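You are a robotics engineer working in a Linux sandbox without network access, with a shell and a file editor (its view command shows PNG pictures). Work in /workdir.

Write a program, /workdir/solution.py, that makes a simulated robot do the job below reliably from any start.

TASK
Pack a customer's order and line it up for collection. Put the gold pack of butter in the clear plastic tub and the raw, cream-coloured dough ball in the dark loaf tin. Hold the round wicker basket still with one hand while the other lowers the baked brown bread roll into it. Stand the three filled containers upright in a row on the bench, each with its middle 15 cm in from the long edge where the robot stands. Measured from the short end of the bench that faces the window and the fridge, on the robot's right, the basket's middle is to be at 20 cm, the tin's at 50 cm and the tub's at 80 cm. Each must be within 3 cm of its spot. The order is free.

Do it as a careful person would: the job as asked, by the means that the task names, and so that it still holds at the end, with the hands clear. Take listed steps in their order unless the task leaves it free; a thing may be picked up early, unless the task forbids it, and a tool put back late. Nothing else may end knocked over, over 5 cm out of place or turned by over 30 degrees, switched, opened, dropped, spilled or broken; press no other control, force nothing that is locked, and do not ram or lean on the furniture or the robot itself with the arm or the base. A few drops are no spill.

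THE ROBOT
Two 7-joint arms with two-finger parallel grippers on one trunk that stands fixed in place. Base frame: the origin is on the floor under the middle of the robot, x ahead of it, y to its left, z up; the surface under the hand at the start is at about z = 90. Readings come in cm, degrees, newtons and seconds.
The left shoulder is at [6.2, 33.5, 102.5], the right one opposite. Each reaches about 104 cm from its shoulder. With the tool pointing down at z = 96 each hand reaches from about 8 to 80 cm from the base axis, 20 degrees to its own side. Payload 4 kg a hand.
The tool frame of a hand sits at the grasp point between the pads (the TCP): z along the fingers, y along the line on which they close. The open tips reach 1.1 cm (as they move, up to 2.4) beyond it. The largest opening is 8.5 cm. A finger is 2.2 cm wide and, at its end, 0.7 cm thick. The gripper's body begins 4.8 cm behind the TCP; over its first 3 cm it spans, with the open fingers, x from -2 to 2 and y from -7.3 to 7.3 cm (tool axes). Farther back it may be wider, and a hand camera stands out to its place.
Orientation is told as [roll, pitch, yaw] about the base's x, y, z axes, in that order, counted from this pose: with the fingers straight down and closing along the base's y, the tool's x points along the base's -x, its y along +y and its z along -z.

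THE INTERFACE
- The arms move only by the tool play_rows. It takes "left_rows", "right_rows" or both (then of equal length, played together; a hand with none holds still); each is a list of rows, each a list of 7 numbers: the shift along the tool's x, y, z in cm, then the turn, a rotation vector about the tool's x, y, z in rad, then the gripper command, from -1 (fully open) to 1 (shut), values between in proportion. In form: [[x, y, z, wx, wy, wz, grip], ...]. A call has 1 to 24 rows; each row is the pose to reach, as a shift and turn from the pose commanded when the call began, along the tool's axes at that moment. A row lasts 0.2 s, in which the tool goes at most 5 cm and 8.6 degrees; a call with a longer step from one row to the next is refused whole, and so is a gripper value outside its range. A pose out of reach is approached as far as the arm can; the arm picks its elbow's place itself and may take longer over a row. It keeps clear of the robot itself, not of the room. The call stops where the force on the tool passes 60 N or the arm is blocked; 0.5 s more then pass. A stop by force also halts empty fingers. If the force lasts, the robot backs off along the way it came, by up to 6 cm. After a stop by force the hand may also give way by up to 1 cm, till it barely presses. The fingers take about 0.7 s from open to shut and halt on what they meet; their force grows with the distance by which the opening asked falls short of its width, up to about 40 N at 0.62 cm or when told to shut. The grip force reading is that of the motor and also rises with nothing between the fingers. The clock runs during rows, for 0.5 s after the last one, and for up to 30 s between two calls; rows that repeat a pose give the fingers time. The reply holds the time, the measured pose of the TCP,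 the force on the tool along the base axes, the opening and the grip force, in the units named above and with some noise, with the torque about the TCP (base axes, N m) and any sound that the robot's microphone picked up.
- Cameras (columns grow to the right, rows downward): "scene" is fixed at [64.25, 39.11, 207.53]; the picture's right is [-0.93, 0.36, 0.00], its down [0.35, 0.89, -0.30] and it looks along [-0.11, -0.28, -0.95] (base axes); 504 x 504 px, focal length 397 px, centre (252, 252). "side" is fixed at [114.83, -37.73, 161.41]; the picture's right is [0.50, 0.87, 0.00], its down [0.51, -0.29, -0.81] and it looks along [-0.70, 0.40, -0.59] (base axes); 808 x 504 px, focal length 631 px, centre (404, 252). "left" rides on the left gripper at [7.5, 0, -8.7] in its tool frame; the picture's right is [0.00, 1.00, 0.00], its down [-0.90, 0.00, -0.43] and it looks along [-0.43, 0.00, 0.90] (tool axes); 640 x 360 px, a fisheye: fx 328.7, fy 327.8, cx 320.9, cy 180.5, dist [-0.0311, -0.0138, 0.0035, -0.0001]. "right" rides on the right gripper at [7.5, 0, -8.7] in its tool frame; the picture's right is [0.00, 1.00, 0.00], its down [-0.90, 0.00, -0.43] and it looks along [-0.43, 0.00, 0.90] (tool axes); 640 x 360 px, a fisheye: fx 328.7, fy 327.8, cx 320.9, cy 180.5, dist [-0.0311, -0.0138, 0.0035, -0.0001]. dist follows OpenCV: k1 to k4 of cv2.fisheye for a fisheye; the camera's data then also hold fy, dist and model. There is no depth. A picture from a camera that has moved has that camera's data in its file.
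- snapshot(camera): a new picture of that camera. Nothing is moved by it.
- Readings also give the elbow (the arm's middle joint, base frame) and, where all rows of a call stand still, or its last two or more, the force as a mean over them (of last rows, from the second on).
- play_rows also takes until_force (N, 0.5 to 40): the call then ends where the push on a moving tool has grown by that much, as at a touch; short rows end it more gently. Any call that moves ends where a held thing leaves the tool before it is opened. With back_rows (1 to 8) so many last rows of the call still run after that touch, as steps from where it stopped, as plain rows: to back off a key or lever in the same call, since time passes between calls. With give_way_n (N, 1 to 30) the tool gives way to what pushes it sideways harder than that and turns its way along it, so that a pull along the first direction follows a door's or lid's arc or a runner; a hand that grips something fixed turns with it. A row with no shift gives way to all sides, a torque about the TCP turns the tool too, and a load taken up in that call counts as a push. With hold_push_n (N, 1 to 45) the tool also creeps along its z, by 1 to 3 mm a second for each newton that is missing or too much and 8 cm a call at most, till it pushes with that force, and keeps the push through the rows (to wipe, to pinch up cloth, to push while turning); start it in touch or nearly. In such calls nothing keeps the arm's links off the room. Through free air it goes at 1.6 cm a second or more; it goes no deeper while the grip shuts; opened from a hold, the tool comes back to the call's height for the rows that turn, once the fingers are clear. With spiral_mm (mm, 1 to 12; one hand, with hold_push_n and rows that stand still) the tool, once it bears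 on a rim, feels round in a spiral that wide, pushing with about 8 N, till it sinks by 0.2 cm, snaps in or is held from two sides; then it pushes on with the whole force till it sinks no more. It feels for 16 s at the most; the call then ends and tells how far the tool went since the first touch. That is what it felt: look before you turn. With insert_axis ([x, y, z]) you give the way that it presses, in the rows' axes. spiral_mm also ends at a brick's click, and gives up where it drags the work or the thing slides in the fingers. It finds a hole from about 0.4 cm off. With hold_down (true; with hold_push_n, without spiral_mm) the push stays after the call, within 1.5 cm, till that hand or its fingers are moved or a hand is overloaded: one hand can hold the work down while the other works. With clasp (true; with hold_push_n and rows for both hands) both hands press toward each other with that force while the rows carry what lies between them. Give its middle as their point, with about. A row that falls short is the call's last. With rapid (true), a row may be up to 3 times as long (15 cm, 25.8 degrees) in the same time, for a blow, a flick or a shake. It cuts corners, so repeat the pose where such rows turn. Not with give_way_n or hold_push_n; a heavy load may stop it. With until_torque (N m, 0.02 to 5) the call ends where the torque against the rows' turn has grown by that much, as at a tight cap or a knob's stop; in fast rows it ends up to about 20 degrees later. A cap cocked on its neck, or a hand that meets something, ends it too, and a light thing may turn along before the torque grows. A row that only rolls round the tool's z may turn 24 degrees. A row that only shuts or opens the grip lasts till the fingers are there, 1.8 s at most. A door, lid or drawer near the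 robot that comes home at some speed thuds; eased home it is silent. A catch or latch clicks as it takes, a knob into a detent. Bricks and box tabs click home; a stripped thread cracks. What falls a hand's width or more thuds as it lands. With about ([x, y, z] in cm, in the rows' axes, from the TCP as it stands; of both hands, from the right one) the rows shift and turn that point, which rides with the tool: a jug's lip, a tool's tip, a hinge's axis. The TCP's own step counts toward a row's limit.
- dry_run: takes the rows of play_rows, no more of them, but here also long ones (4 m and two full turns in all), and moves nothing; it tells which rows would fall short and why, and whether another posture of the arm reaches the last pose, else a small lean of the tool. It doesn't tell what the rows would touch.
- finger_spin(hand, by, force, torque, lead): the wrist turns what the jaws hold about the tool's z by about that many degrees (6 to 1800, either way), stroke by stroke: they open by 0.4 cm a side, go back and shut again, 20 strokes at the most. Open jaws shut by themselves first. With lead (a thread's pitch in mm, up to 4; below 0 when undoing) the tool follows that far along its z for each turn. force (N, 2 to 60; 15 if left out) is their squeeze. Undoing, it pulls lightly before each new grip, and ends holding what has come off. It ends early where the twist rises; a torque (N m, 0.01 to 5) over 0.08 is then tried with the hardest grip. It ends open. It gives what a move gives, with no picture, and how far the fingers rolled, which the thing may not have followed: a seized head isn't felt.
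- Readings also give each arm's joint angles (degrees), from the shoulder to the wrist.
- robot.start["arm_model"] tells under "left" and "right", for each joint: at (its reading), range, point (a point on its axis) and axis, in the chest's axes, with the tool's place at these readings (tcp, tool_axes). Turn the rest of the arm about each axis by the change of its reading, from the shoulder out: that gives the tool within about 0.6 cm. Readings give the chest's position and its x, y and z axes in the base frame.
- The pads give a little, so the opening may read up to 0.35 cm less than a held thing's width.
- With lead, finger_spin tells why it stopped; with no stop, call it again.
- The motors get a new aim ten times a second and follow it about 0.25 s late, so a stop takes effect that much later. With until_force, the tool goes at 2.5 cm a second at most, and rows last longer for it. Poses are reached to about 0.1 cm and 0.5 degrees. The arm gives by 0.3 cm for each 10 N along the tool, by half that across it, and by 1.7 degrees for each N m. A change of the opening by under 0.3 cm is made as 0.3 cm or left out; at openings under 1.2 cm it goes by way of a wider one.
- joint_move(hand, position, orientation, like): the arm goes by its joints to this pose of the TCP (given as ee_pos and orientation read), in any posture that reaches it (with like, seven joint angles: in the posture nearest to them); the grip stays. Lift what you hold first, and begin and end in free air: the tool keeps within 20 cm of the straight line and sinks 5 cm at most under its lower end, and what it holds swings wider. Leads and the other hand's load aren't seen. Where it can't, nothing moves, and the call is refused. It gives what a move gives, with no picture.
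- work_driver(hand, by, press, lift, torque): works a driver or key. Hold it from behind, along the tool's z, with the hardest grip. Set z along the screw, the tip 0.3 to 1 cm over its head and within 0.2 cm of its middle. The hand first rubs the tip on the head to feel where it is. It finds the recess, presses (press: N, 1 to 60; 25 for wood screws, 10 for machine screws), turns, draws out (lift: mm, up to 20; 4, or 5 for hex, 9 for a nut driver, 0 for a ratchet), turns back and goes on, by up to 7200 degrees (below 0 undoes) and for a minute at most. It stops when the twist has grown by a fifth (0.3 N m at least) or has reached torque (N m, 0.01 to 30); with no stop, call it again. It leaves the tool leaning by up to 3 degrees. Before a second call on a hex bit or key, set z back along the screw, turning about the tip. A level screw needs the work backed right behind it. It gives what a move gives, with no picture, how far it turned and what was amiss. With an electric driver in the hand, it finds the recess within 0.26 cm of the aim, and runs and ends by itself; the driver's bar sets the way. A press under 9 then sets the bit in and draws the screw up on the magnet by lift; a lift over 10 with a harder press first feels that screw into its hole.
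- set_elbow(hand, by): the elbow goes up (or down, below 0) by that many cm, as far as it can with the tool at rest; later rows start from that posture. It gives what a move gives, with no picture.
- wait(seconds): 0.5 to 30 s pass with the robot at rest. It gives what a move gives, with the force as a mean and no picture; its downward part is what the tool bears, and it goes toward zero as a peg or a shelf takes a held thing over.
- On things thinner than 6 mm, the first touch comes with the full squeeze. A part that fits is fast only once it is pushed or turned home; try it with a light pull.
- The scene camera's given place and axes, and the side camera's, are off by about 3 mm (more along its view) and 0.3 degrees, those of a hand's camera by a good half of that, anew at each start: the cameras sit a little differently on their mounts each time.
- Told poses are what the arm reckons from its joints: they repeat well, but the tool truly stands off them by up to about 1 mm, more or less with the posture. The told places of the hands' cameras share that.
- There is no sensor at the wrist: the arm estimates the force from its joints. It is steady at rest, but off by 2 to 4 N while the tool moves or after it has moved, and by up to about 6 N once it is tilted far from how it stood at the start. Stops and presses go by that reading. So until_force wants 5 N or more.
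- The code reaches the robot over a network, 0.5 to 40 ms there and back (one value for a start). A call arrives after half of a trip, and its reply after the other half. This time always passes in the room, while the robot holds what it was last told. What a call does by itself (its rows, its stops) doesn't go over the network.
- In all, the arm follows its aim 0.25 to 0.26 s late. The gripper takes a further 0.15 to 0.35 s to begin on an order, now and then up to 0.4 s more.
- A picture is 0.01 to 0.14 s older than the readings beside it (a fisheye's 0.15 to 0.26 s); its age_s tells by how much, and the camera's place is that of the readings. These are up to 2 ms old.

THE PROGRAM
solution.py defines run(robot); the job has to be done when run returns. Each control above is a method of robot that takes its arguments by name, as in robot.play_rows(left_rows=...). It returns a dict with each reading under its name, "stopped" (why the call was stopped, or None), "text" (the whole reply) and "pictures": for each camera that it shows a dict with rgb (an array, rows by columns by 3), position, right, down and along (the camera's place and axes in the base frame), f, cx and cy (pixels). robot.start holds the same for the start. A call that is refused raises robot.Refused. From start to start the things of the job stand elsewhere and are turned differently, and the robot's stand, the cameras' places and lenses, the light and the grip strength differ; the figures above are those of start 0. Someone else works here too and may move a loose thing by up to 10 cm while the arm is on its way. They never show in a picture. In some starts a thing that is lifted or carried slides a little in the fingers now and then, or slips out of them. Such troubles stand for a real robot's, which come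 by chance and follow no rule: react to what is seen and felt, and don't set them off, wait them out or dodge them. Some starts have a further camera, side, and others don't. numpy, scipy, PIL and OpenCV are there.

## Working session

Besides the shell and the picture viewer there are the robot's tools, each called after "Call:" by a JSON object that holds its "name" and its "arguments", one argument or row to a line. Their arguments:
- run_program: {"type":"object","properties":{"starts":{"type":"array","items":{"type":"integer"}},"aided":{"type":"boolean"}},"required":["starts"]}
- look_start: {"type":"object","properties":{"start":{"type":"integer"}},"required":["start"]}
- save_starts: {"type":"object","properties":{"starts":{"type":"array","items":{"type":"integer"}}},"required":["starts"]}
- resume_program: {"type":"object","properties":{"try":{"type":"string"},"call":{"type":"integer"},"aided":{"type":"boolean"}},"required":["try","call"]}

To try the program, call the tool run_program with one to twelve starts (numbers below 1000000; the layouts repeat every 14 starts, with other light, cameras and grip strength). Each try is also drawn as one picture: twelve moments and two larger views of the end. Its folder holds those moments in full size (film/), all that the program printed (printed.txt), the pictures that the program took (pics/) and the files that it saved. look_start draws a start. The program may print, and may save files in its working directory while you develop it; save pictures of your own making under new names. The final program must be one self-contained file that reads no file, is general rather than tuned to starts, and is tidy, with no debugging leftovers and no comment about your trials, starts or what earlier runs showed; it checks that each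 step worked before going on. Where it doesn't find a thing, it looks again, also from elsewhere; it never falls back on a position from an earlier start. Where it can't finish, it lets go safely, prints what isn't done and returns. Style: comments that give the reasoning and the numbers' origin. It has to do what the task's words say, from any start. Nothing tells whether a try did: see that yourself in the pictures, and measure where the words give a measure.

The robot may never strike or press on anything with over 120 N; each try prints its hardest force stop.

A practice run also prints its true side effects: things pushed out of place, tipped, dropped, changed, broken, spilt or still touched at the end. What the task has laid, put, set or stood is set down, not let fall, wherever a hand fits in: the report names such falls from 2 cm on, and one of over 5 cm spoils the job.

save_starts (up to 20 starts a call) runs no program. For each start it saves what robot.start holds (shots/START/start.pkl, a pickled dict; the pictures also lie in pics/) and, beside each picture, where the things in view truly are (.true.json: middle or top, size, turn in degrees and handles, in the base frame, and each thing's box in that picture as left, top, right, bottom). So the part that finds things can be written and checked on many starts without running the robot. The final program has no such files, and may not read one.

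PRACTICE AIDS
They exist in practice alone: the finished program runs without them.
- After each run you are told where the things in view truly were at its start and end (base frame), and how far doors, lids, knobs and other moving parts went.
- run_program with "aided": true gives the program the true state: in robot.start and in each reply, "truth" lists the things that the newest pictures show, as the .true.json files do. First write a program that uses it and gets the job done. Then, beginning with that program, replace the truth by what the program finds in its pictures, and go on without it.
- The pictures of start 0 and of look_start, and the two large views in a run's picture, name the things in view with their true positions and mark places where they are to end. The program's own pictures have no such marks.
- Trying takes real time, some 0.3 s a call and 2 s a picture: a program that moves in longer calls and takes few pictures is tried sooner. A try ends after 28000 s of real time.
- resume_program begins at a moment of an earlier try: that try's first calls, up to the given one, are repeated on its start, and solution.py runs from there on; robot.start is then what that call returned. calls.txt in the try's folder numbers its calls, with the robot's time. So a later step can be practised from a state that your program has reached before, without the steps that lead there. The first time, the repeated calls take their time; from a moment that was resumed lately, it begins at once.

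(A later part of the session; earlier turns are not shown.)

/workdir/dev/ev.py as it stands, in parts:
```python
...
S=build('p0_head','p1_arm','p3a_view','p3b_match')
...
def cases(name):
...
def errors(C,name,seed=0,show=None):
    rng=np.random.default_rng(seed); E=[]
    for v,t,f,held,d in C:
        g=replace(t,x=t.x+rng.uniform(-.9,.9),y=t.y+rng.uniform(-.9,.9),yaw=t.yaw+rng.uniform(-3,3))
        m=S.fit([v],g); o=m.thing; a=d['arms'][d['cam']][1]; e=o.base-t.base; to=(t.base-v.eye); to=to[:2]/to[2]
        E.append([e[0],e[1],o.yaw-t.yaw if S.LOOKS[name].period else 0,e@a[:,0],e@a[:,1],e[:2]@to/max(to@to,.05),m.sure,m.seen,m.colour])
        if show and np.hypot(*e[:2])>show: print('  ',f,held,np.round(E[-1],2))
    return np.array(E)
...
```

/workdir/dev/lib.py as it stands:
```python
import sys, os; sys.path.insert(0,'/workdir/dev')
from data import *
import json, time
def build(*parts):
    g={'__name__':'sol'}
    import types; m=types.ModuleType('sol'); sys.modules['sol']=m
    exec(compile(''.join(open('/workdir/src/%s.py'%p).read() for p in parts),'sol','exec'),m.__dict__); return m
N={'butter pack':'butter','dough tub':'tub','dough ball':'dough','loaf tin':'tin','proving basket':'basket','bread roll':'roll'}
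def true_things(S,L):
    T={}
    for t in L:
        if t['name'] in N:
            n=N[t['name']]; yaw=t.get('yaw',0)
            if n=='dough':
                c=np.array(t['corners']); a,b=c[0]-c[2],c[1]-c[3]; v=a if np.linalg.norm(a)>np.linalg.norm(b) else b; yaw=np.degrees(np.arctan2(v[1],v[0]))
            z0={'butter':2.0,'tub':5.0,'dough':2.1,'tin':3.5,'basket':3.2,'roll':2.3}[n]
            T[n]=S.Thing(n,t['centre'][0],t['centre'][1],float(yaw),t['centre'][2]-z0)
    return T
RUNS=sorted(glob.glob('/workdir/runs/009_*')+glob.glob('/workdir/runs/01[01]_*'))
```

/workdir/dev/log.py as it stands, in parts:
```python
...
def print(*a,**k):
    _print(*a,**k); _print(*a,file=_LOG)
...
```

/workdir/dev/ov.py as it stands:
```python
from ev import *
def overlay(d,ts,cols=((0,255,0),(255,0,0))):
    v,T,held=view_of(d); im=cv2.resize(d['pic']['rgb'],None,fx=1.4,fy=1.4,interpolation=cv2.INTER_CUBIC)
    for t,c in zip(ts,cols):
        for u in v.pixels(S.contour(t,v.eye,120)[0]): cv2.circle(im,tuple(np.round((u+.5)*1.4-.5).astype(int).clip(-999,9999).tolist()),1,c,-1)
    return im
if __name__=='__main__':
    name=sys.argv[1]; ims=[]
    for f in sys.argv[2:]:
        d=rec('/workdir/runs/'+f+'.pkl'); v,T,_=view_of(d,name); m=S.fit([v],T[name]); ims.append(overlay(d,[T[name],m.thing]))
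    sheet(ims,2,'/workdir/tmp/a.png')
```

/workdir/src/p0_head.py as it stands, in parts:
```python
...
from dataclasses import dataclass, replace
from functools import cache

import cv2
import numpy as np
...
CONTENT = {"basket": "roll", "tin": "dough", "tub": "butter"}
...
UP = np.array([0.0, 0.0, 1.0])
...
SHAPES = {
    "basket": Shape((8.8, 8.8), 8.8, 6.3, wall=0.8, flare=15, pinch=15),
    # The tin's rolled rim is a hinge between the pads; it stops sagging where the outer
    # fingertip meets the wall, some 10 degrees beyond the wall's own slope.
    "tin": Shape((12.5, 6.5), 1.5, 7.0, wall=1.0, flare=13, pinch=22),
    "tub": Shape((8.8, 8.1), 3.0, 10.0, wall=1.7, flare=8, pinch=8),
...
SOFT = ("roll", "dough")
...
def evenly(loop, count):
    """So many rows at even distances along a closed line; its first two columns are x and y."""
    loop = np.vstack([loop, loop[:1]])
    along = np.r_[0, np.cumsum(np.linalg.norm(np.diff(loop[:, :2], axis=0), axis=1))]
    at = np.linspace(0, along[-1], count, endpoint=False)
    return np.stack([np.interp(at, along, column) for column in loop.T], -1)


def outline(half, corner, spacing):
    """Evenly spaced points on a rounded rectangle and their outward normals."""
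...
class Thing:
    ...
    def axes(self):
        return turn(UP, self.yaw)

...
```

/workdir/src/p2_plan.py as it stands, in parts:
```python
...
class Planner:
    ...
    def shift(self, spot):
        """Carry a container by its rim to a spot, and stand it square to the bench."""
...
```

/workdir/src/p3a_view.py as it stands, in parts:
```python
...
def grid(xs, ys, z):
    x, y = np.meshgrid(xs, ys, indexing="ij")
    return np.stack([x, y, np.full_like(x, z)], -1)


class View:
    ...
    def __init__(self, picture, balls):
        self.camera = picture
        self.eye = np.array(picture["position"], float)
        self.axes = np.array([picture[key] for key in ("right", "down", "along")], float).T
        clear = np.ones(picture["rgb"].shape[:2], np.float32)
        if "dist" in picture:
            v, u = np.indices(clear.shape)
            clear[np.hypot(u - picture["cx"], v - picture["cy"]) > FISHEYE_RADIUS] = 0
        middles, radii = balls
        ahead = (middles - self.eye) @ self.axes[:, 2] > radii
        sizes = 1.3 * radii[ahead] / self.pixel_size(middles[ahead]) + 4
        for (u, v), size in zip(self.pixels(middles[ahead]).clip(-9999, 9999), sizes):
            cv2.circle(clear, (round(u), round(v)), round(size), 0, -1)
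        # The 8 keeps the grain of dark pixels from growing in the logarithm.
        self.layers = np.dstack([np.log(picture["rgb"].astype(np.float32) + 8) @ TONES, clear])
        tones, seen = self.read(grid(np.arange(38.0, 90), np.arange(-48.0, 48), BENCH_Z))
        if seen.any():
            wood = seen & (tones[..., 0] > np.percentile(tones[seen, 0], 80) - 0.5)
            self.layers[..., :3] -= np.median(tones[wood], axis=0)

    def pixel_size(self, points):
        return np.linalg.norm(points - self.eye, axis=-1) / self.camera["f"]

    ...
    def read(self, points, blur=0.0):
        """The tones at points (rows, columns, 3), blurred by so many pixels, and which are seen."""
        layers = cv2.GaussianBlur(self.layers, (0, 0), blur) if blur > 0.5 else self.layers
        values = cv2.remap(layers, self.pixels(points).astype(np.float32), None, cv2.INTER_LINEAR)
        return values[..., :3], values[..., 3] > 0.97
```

View /workdir/tmp/a.png

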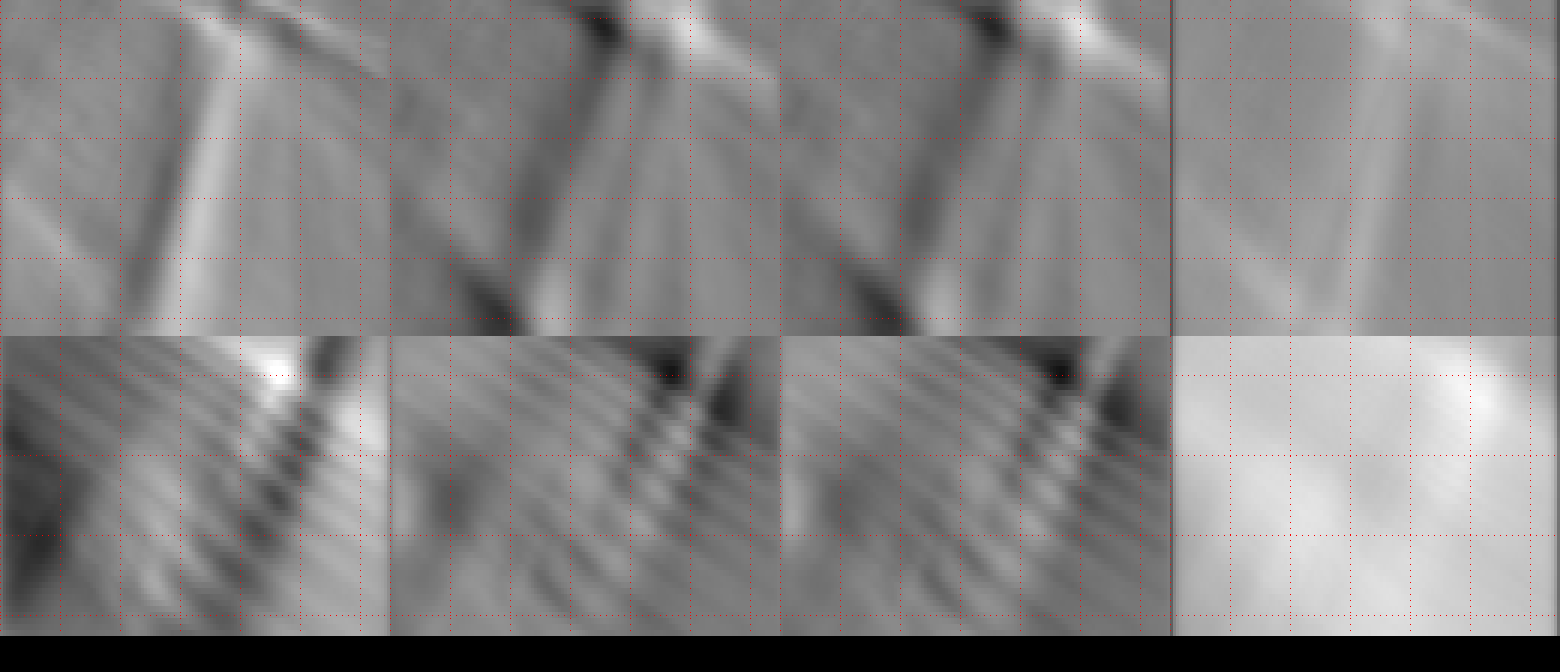

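```bash
cd /workdir && cat > src/p3b_match.py <<'E'


@dataclass(frozen=True)
class Look:
    """How a thing shows in a picture."""
    sign: Callable      # of lightness, redness and yellowness; higher on the thing than round it
    faint: float        # a step of this size in the sign counts as half of a sure edge
    least: float        # the sign just inside its outline is at least this
    period: float = 0   # the turn after which it looks the same; 0 for round things
    band: float = 0     # where only its rim stands out: the rim's width


# Where a sign is capped, more would only bring out the thing's own print and shading.
LOOKS = {
    "tin": Look(lambda light, red, yellow: np.minimum(-0.5 * light - 2 * yellow, 0.75), 0.2, 0.3, 180),
    "butter": Look(lambda light, red, yellow: np.minimum(yellow, 0.6), 0.2, 0.15, 180),
    "roll": Look(lambda light, red, yellow: 3 * red - 0.3 * light, 0.1, 0.1),
    # Lighter than wood, and more yellow for its redness than wood or flour are.
    "dough": Look(lambda light, red, yellow: light - 3 * red + 1.3 * yellow, 0.1, -0.2, 180),
    "basket": Look(lambda light, red, yellow: light, 0.05, -9, band=0.75),
    # The clear lip draws whatever is behind it toward a light grey.
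    "tub": Look(lambda light, red, yellow: -np.hypot(0.6 * (light + 0.1), red + yellow + 0.5),
                0.03, -9, 180, band=1.45),
}


@cache
def body(name):
    """Points whose outline is what the cameras see of a thing, in its own axes."""
    shape = SHAPES[name]
    if name == "basket":
        rings = [(6.1, (8.95, 8.95), 8.95)]
    elif name == "tub":
        rings = [(9.85, (8.75, 8.1), 3.7)]
    elif name == "tin":
        rings = [(0.0, (9.6, 3.6), 1.0), (6.7, (12.55, 6.55), 1.7)]
    elif name in SOFT:          # a dome that is widest 1.3 cm up
        rings = [(1.3 + np.sin(a) * (shape.height - 1.0 if a > 0 else 1.3),
                  np.cos(a) * np.array(shape.half), np.cos(a) * shape.corner)
                 for a in np.radians([-60, -30, 0, 15, 30, 45, 60, 75])]
    else:
        rings = [(z, shape.half, shape.corner) for z in (0.15, shape.height - 0.15)]
    return np.vstack([np.c_[points, np.full(len(points), z)] for z, half, corner in rings
                      for points in [outline(half, corner, 0.5)[0]]])


def contour_height(thing):
    return thing.foot + (body(thing.name)[-1, 2] if thing.name in CONTENT else thing.shape.height / 2)


def contour(thing, eye, count):
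    """Evenly spaced points on a thing's outline as seen from eye, and their outward normals."""
    z = contour_height(thing)
    rays = body(thing.name + thing.stance) @ thing.axes.T + thing.base - eye
    flat = eye + rays * ((z - eye[2]) / rays[:, 2:])
    loop = flat[cv2.convexHull(flat[:, :2].astype(np.float32), returnPoints=False).ravel()]
    points = evenly(loop, count)
    normals = np.cross(np.roll(points, -1, 0) - np.roll(points, 1, 0), UP)
    return points, normals / np.linalg.norm(normals, axis=1, keepdims=True)


def slope(values, width, axis=-1):
    """The height of the step down at each place, for steps that are blurred by about width."""
    orders = [int(n == axis % values.ndim) for n in range(values.ndim)]
    return -2.5 * np.ravel(width)[-1] * ndimage.gaussian_filter(values, width, order=orders)


def weight(view, points):
    return view.pixel_size(points) ** -0.5      # a nearer picture tells more


SPACING = 0.08
ACROSS = np.arange(-50, 41) * SPACING   # where a picture is read across an outline


def crossings(view, thing):
    """Lines across a thing's outline: how each moves with the thing, how sure an edge is along it,
    the sign along it, and what of it is seen."""
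    look = LOOKS[thing.name]
    points, normals = contour(thing, view.eye, 240)
    tones, seen = view.read(points[:, None] + ACROSS[:, None] * normals[:, None])
    # Each three neighbouring lines are merged, against the grain of the picture.
    sign = look.sign(*tones).reshape(80, 3, -1).mean(1)
    # The blur grows with the distance, as the error of a camera's calibration does.
    width = (0.1 + 0.002 * np.linalg.norm(thing.base - view.eye)) / SPACING
    seen = ndimage.minimum_filter1d(seen.reshape(80, 3, -1).all(1), 1 + 2 * round(1.5 * width))
    step = slope(sign, (0, width))
    # A bold edge counts little more than a faint one, so that a whole faint outline beats a part
    # of some other thing's.
    sure = seen * step / (np.abs(step) + look.faint)
    if look.band:
        sure = (sure - ndimage.shift(sure, (0, round(look.band / SPACING)), order=0)) / 2
    points, normals = points[1::3], normals[1::3]
    moves = np.c_[normals[:, :2], np.radians(np.cross(points - thing.base, normals)[:, 2])]
    return moves, sure, sign, seen


@dataclass(frozen=True)
class Match:
    thing: Thing
    sure: float     # mean sureness of its outline, where that is seen
    seen: float     # the largest part of its outline that one picture shows
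    sign: float     # the mean sign just inside its outline


def fit(views, thing):
    """Shift and turn a thing until its outline lies on the edges in the pictures."""
    twist = {"roll": 0, "basket": 0, "dough": 12}.get(thing.name, 5)
    for scale in (1.0, 0.4, 0.15):
        shifts, turns = np.linspace(-1.4, 1.4, 15), np.unique(np.linspace(-twist, twist, 7))
        trials = scale * np.stack(np.meshgrid(shifts, shifts, turns), -1).reshape(-1, 3)
        sums, shown, weights, signs = np.zeros(len(trials)), [], [], []
        for view in views:
            moves, sure, sign, seen = crossings(view, thing)
            shown.append(seen[:, ACROSS == 0].mean())
            weights.append(weight(view, thing.base) * shown[-1] + 1e-9)
            inside = (-1.2 < ACROSS) & (ACROSS < -0.4) & seen
            signs.append(sign[inside].mean() if inside.any() else 0.0)
            if shown[-1]:
                at = np.clip((trials @ moves.T - ACROSS[0]) / SPACING, 0, len(ACROSS) - 1.001)
                line, index = np.arange(len(moves)), at.astype(int)
                sure = sure[line, index] + (at - index) * np.diff(sure)[line, index]
                sums += weight(view, thing.base) * sure.mean(1)
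        # Along a side whose ends aren't seen nothing tells its place, and it stays where it is.
        best = np.argmax(sums / sum(weights) - 0.015 * np.hypot(trials[:, 0], trials[:, 1]))
        dx, dy, dyaw = trials[best]
        thing = replace(thing, x=thing.x + dx, y=thing.y + dy, yaw=thing.yaw + dyaw)
    return Match(thing, sums[best] / sum(weights), max(shown), np.average(signs, weights=weights))


def guesses(views, thing, low, high, count):
    """The likeliest poses of a thing with its middle between two corners, to about a cm."""
    look, cell = LOOKS[thing.name], 0.4
    rim = round((np.hypot(*thing.shape.half) + 1) / cell)
    xs, ys = (np.arange(a - rim * cell, b + rim * cell, cell) for a, b in zip(low, high))
    points = grid(xs, ys, contour_height(thing))
    edges, weights = np.zeros((len(xs), len(ys), 2)), np.zeros((len(xs), len(ys), 1))
    for view in views:
        tones, seen = view.read(points, blur=0.4 * cell / view.pixel_size(points).min())
        width = 0.8 if look.band else 1.3
        step = np.stack([slope(look.sign(*tones), (width, width), axis) for axis in (0, 1)], -1)
        part = (ndimage.minimum_filter(seen, 5) * weight(view, points))[..., None]
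        edges += part * step / (np.linalg.norm(step, axis=-1, keepdims=True) + look.faint)
        weights += part
    edges = (edges / np.maximum(weights, 1e-6)).astype(np.float32)
    yaws = np.arange(0, look.period, 30 / max(thing.shape.half) * 2) if look.period else [0.0]
    scores = []
    for yaw in yaws:
        spots, normals = contour(replace(thing, x=0, y=0, yaw=yaw), 1e4 * UP, 400)
        pattern = np.zeros((2 * rim + 1, 2 * rim + 1, 2), np.float32)
        for inset, sense in [(0, 1), (look.band, -1)] if look.band else [(0, 1)]:
            cells = np.round((spots - inset * normals)[:, :2] / cell).astype(int) + rim
            np.add.at(pattern, tuple(cells.T), sense * normals[:, :2])
        scores.append(cv2.matchTemplate(edges, pattern, cv2.TM_CCORR))
    best = np.max(scores, axis=0)
    peaks = np.argwhere(best == ndimage.maximum_filter(best, 11))
    peaks = peaks[np.argsort(-best[tuple(peaks.T)])[:count]]
    return [replace(thing, x=xs[i + rim], y=ys[k + rim], yaw=yaws[np.argmax([s[i, k] for s in scores])])
            for i, k in peaks]
E
python3 - <<'E'
s=open('/workdir/src/p3a_view.py').read()
s=s.replace('''        return values[..., :3], values[..., 3] > 0.97''','''        return np.moveaxis(values[..., :3], -1, 0), values[..., 3] > 0.97''')
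s=s.replace('''            wood = seen & (tones[..., 0] > np.percentile(tones[seen, 0], 80) - 0.5)
            self.layers[..., :3] -= np.median(tones[wood], axis=0)''','''            wood = seen & (tones[0] > np.percentile(tones[0, seen], 80) - 0.5)
            self.layers[..., :3] -= np.median(tones[:, wood], axis=1)''')
open('/workdir/src/p3a_view.py','w').write(s)
s=open('/workdir/src/p0_head.py').read()
s=s.replace("from functools import cache\n","from functools import cache\nfrom typing import Callable\n")
open('/workdir/src/p0_head.py','w').write(s)
s=open('/workdir/dev/ev.py').read().replace('m.colour','m.sign'); open('/workdir/dev/ev.py','w').write(s)
E
(python3 dev/ev.py tub > tmp/o1.txt 2>&1 &  python3 dev/ev.py basket > tmp/o2.txt 2>&1; wait); cat tmp/o1.txt tmp/o2.txt | cut -c1-220
```

```text
   010_start9/d022.pkl False [ 0.62  2.02 -3.32 -2.09 -0.3  -3.1   0.25  0.84 -0.46]
tub 103 0.017 s x y yaw tx ty h sure seen col
  mean [ 0.05  0.02 -0.18  0.   -0.07  0.01  0.53  0.81 -0.44] 
  sd   [0.21 0.25 0.73 0.28 0.17 0.61 0.07 0.11 0.04] 
  min  [-0.45 -0.37 -3.32 -2.09 -0.49 -3.1   0.25  0.31 -0.55] 
  max  [ 0.62  2.02  2.25  0.36  0.26  1.11  0.71  0.91 -0.37]
   011_start23/d010.pkl False [ 0.57 -0.58  0.    0.09 -0.76 -1.36  0.3   0.74 -0.15]
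   011_start6/d010.pkl False [ 0.77 -1.22  0.   -0.65 -0.93 -0.95  0.39  0.89 -0.18]
basket 95 0.012 s x y yaw tx ty h sure seen col
  mean [ 0.25 -0.08  0.    0.09  0.01 -0.2   0.54  0.84 -0.19] 
  sd   [0.23 0.25 0.   0.26 0.29 0.4  0.1  0.06 0.11] 
  min  [-0.37 -1.22  0.   -0.65 -0.93 -1.36  0.27  0.74 -0.5 ] 
  max  [0.77 0.41 0.   0.59 0.56 0.68 0.75 1.   0.04]
```

```bash
cd /workdir && python3 dev/ov.py basket 011_start23/d010 011_start6/d010 010_start13/d006 011_start11/d017
```

```text
(no output)
```

View /workdir/tmp/a.png

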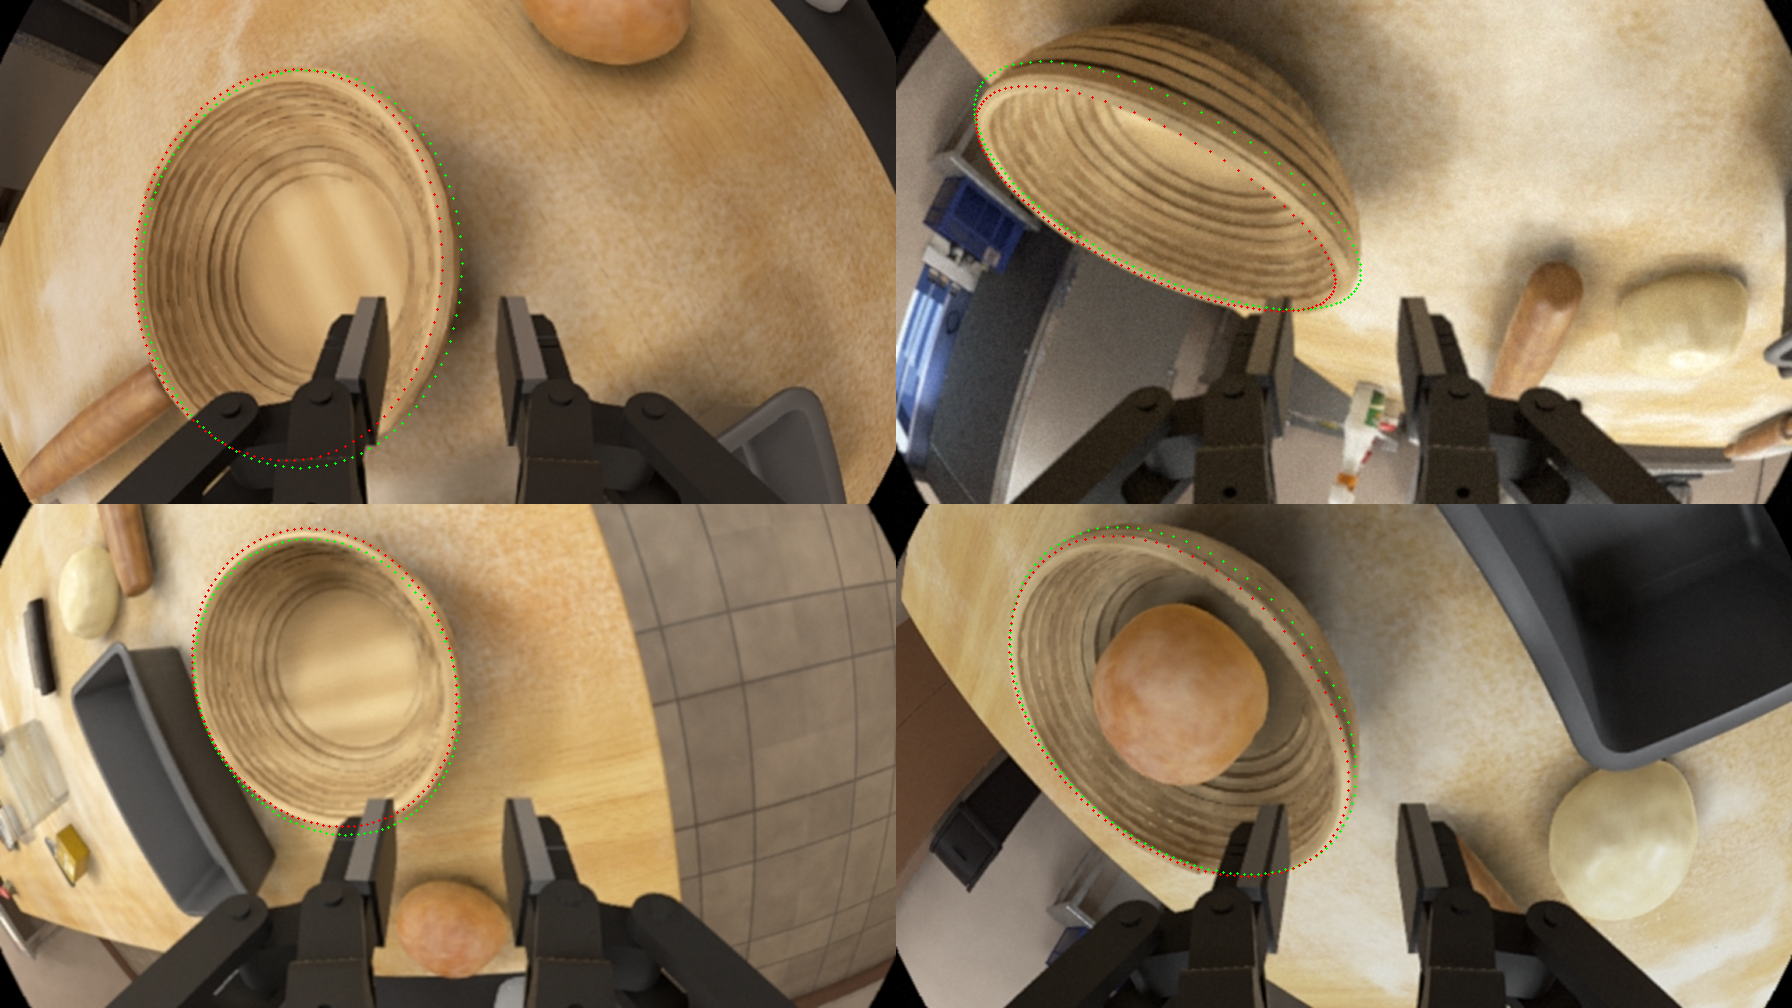

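```bash
cd /workdir && cat > dev/t1.py <<'E'
from ev import *
src=open('/workdir/src/p3b_match.py').read()
name=sys.argv[1]; C=cases(name)
def variant(label,*subs):
    s=src
    for a,b in subs:
        assert a in s,a; s=s.replace(a,b)
    exec(s,S.__dict__); E=np.vstack([errors(C,name,seed) for seed in(0,1)]); r=np.hypot(E[:,0],E[:,1])
    print(label,'rms %.2f p95 %.2f max %.2f'%(np.sqrt((r**2).mean()),np.percentile(r,95),r.max()),'mean',E.mean(0)[[0,1,3,4,5,6]],'yaw sd %.2f'%E[:,2].std(),flush=True)
after=("""    sure = seen * step / (np.abs(step) + look.faint)
    if look.band:
        sure = (sure - ndimage.shift(sure, (0, round(look.band / SPACING)), order=0)) / 2
""","""    if look.band:
        step = (seen * step - ndimage.shift(seen * step, (0, round(look.band / SPACING)), order=0)) / 2
    sure = seen * step / (np.abs(step) + look.faint)
""")
variant('base'); variant('after',after)
if name=='basket':
    for z in(5.9,6.1,6.3):
        for r,b in((8.8,.5),(8.85,.65),(8.7,.5)):
            variant('after z%.1f r%.2f b%.2f'%(z,r,b),after,('(6.1, (8.95, 8.95), 8.95)','(%f, (%f, %f), %f)'%(z,r,r,r)),('band=0.75','band=%f'%b))
else:
    for b in(1.3,1.6): variant('b%.1f'%b,('band=1.45','band=%f'%b))
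    for f in(.015,.06): variant('f%.3f'%f,('0.03, -9, 180','%f, -9, 180'%f))
    for f in(0.,1.): variant('light%.1f'%f,('0.6 * (light','%f * (light'%f))
E
(python3 dev/t1.py tub > tmp/o1.txt 2>&1 &  python3 dev/t1.py basket > tmp/o2.txt 2>&1; wait); cat tmp/o1.txt tmp/o2.txt | cut -c1-220
```

```text
base rms 0.30 p95 0.45 max 2.12 mean [ 0.05  0.01  0.02 -0.07  0.02  0.53] yaw sd 0.71
after rms 0.26 p95 0.43 max 0.59 mean [ 0.04  0.    0.02 -0.07  0.03  0.57] yaw sd 0.75
b1.3 rms 0.29 p95 0.50 max 0.79 mean [ 0.04  0.02 -0.03 -0.08 -0.08  0.47] yaw sd 0.87
b1.6 rms 0.31 p95 0.43 max 2.40 mean [ 0.05 -0.01  0.07 -0.06  0.16  0.52] yaw sd 0.66
f0.015 rms 0.27 p95 0.46 max 0.78 mean [ 0.04  0.    0.03 -0.07  0.05  0.65] yaw sd 0.78
f0.060 rms 0.27 p95 0.44 max 0.58 mean [ 0.05 -0.    0.03 -0.08  0.03  0.39] yaw sd 0.63
light0.0 rms 0.31 p95 0.45 max 2.12 mean [ 0.03  0.02  0.02 -0.08  0.06  0.52] yaw sd 0.83
light1.0 rms 0.32 p95 0.48 max 2.14 mean [ 0.1  -0.    0.03 -0.09 -0.    0.5 ] yaw sd 0.71
base rms 0.43 p95 0.64 max 1.51 mean [ 0.25 -0.08  0.09  0.01 -0.19  0.54] yaw sd 0.00
after rms 0.41 p95 0.69 max 0.98 mean [ 0.26 -0.04  0.1  -0.03 -0.14  0.71] yaw sd 0.00
after z5.9 r8.80 b0.50 rms 0.42 p95 0.72 max 1.15 mean [ 0.24 -0.02  0.06  0.04 -0.25  0.65] yaw sd 0.00
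after z5.9 r8.85 b0.65 rms 0.43 p95 0.75 max 1.18 mean [ 0.24 -0.05  0.08  0.05 -0.24  0.65] yaw sd 0.00
after z5.9 r8.70 b0.50 rms 0.39 p95 0.68 max 1.18 mean [ 0.16  0.    0.11  0.02 -0.03  0.6 ] yaw sd 0.00
after z6.1 r8.80 b0.50 rms 0.40 p95 0.64 max 1.51 mean [ 0.23 -0.    0.09 -0.02 -0.11  0.68] yaw sd 0.00
after z6.1 r8.85 b0.65 rms 0.40 p95 0.67 max 1.51 mean [ 0.23 -0.02  0.12 -0.03 -0.09  0.69] yaw sd 0.00
after z6.1 r8.70 b0.50 rms 0.38 p95 0.66 max 1.26 mean [0.19 0.03 0.13 0.   0.04 0.64] yaw sd 0.00
after z6.3 r8.80 b0.50 rms 0.37 p95 0.59 max 0.77 mean [ 0.2   0.03  0.13 -0.06  0.09  0.67] yaw sd 0.00
after z6.3 r8.85 b0.65 rms 0.39 p95 0.62 max 0.77 mean [ 0.21  0.03  0.16 -0.07  0.11  0.71] yaw sd 0.00
after z6.3 r8.70 b0.50 rms 0.37 p95 0.59 max 0.77 mean [ 0.19  0.06  0.16 -0.08  0.15  0.68] yaw sd 0.00
```

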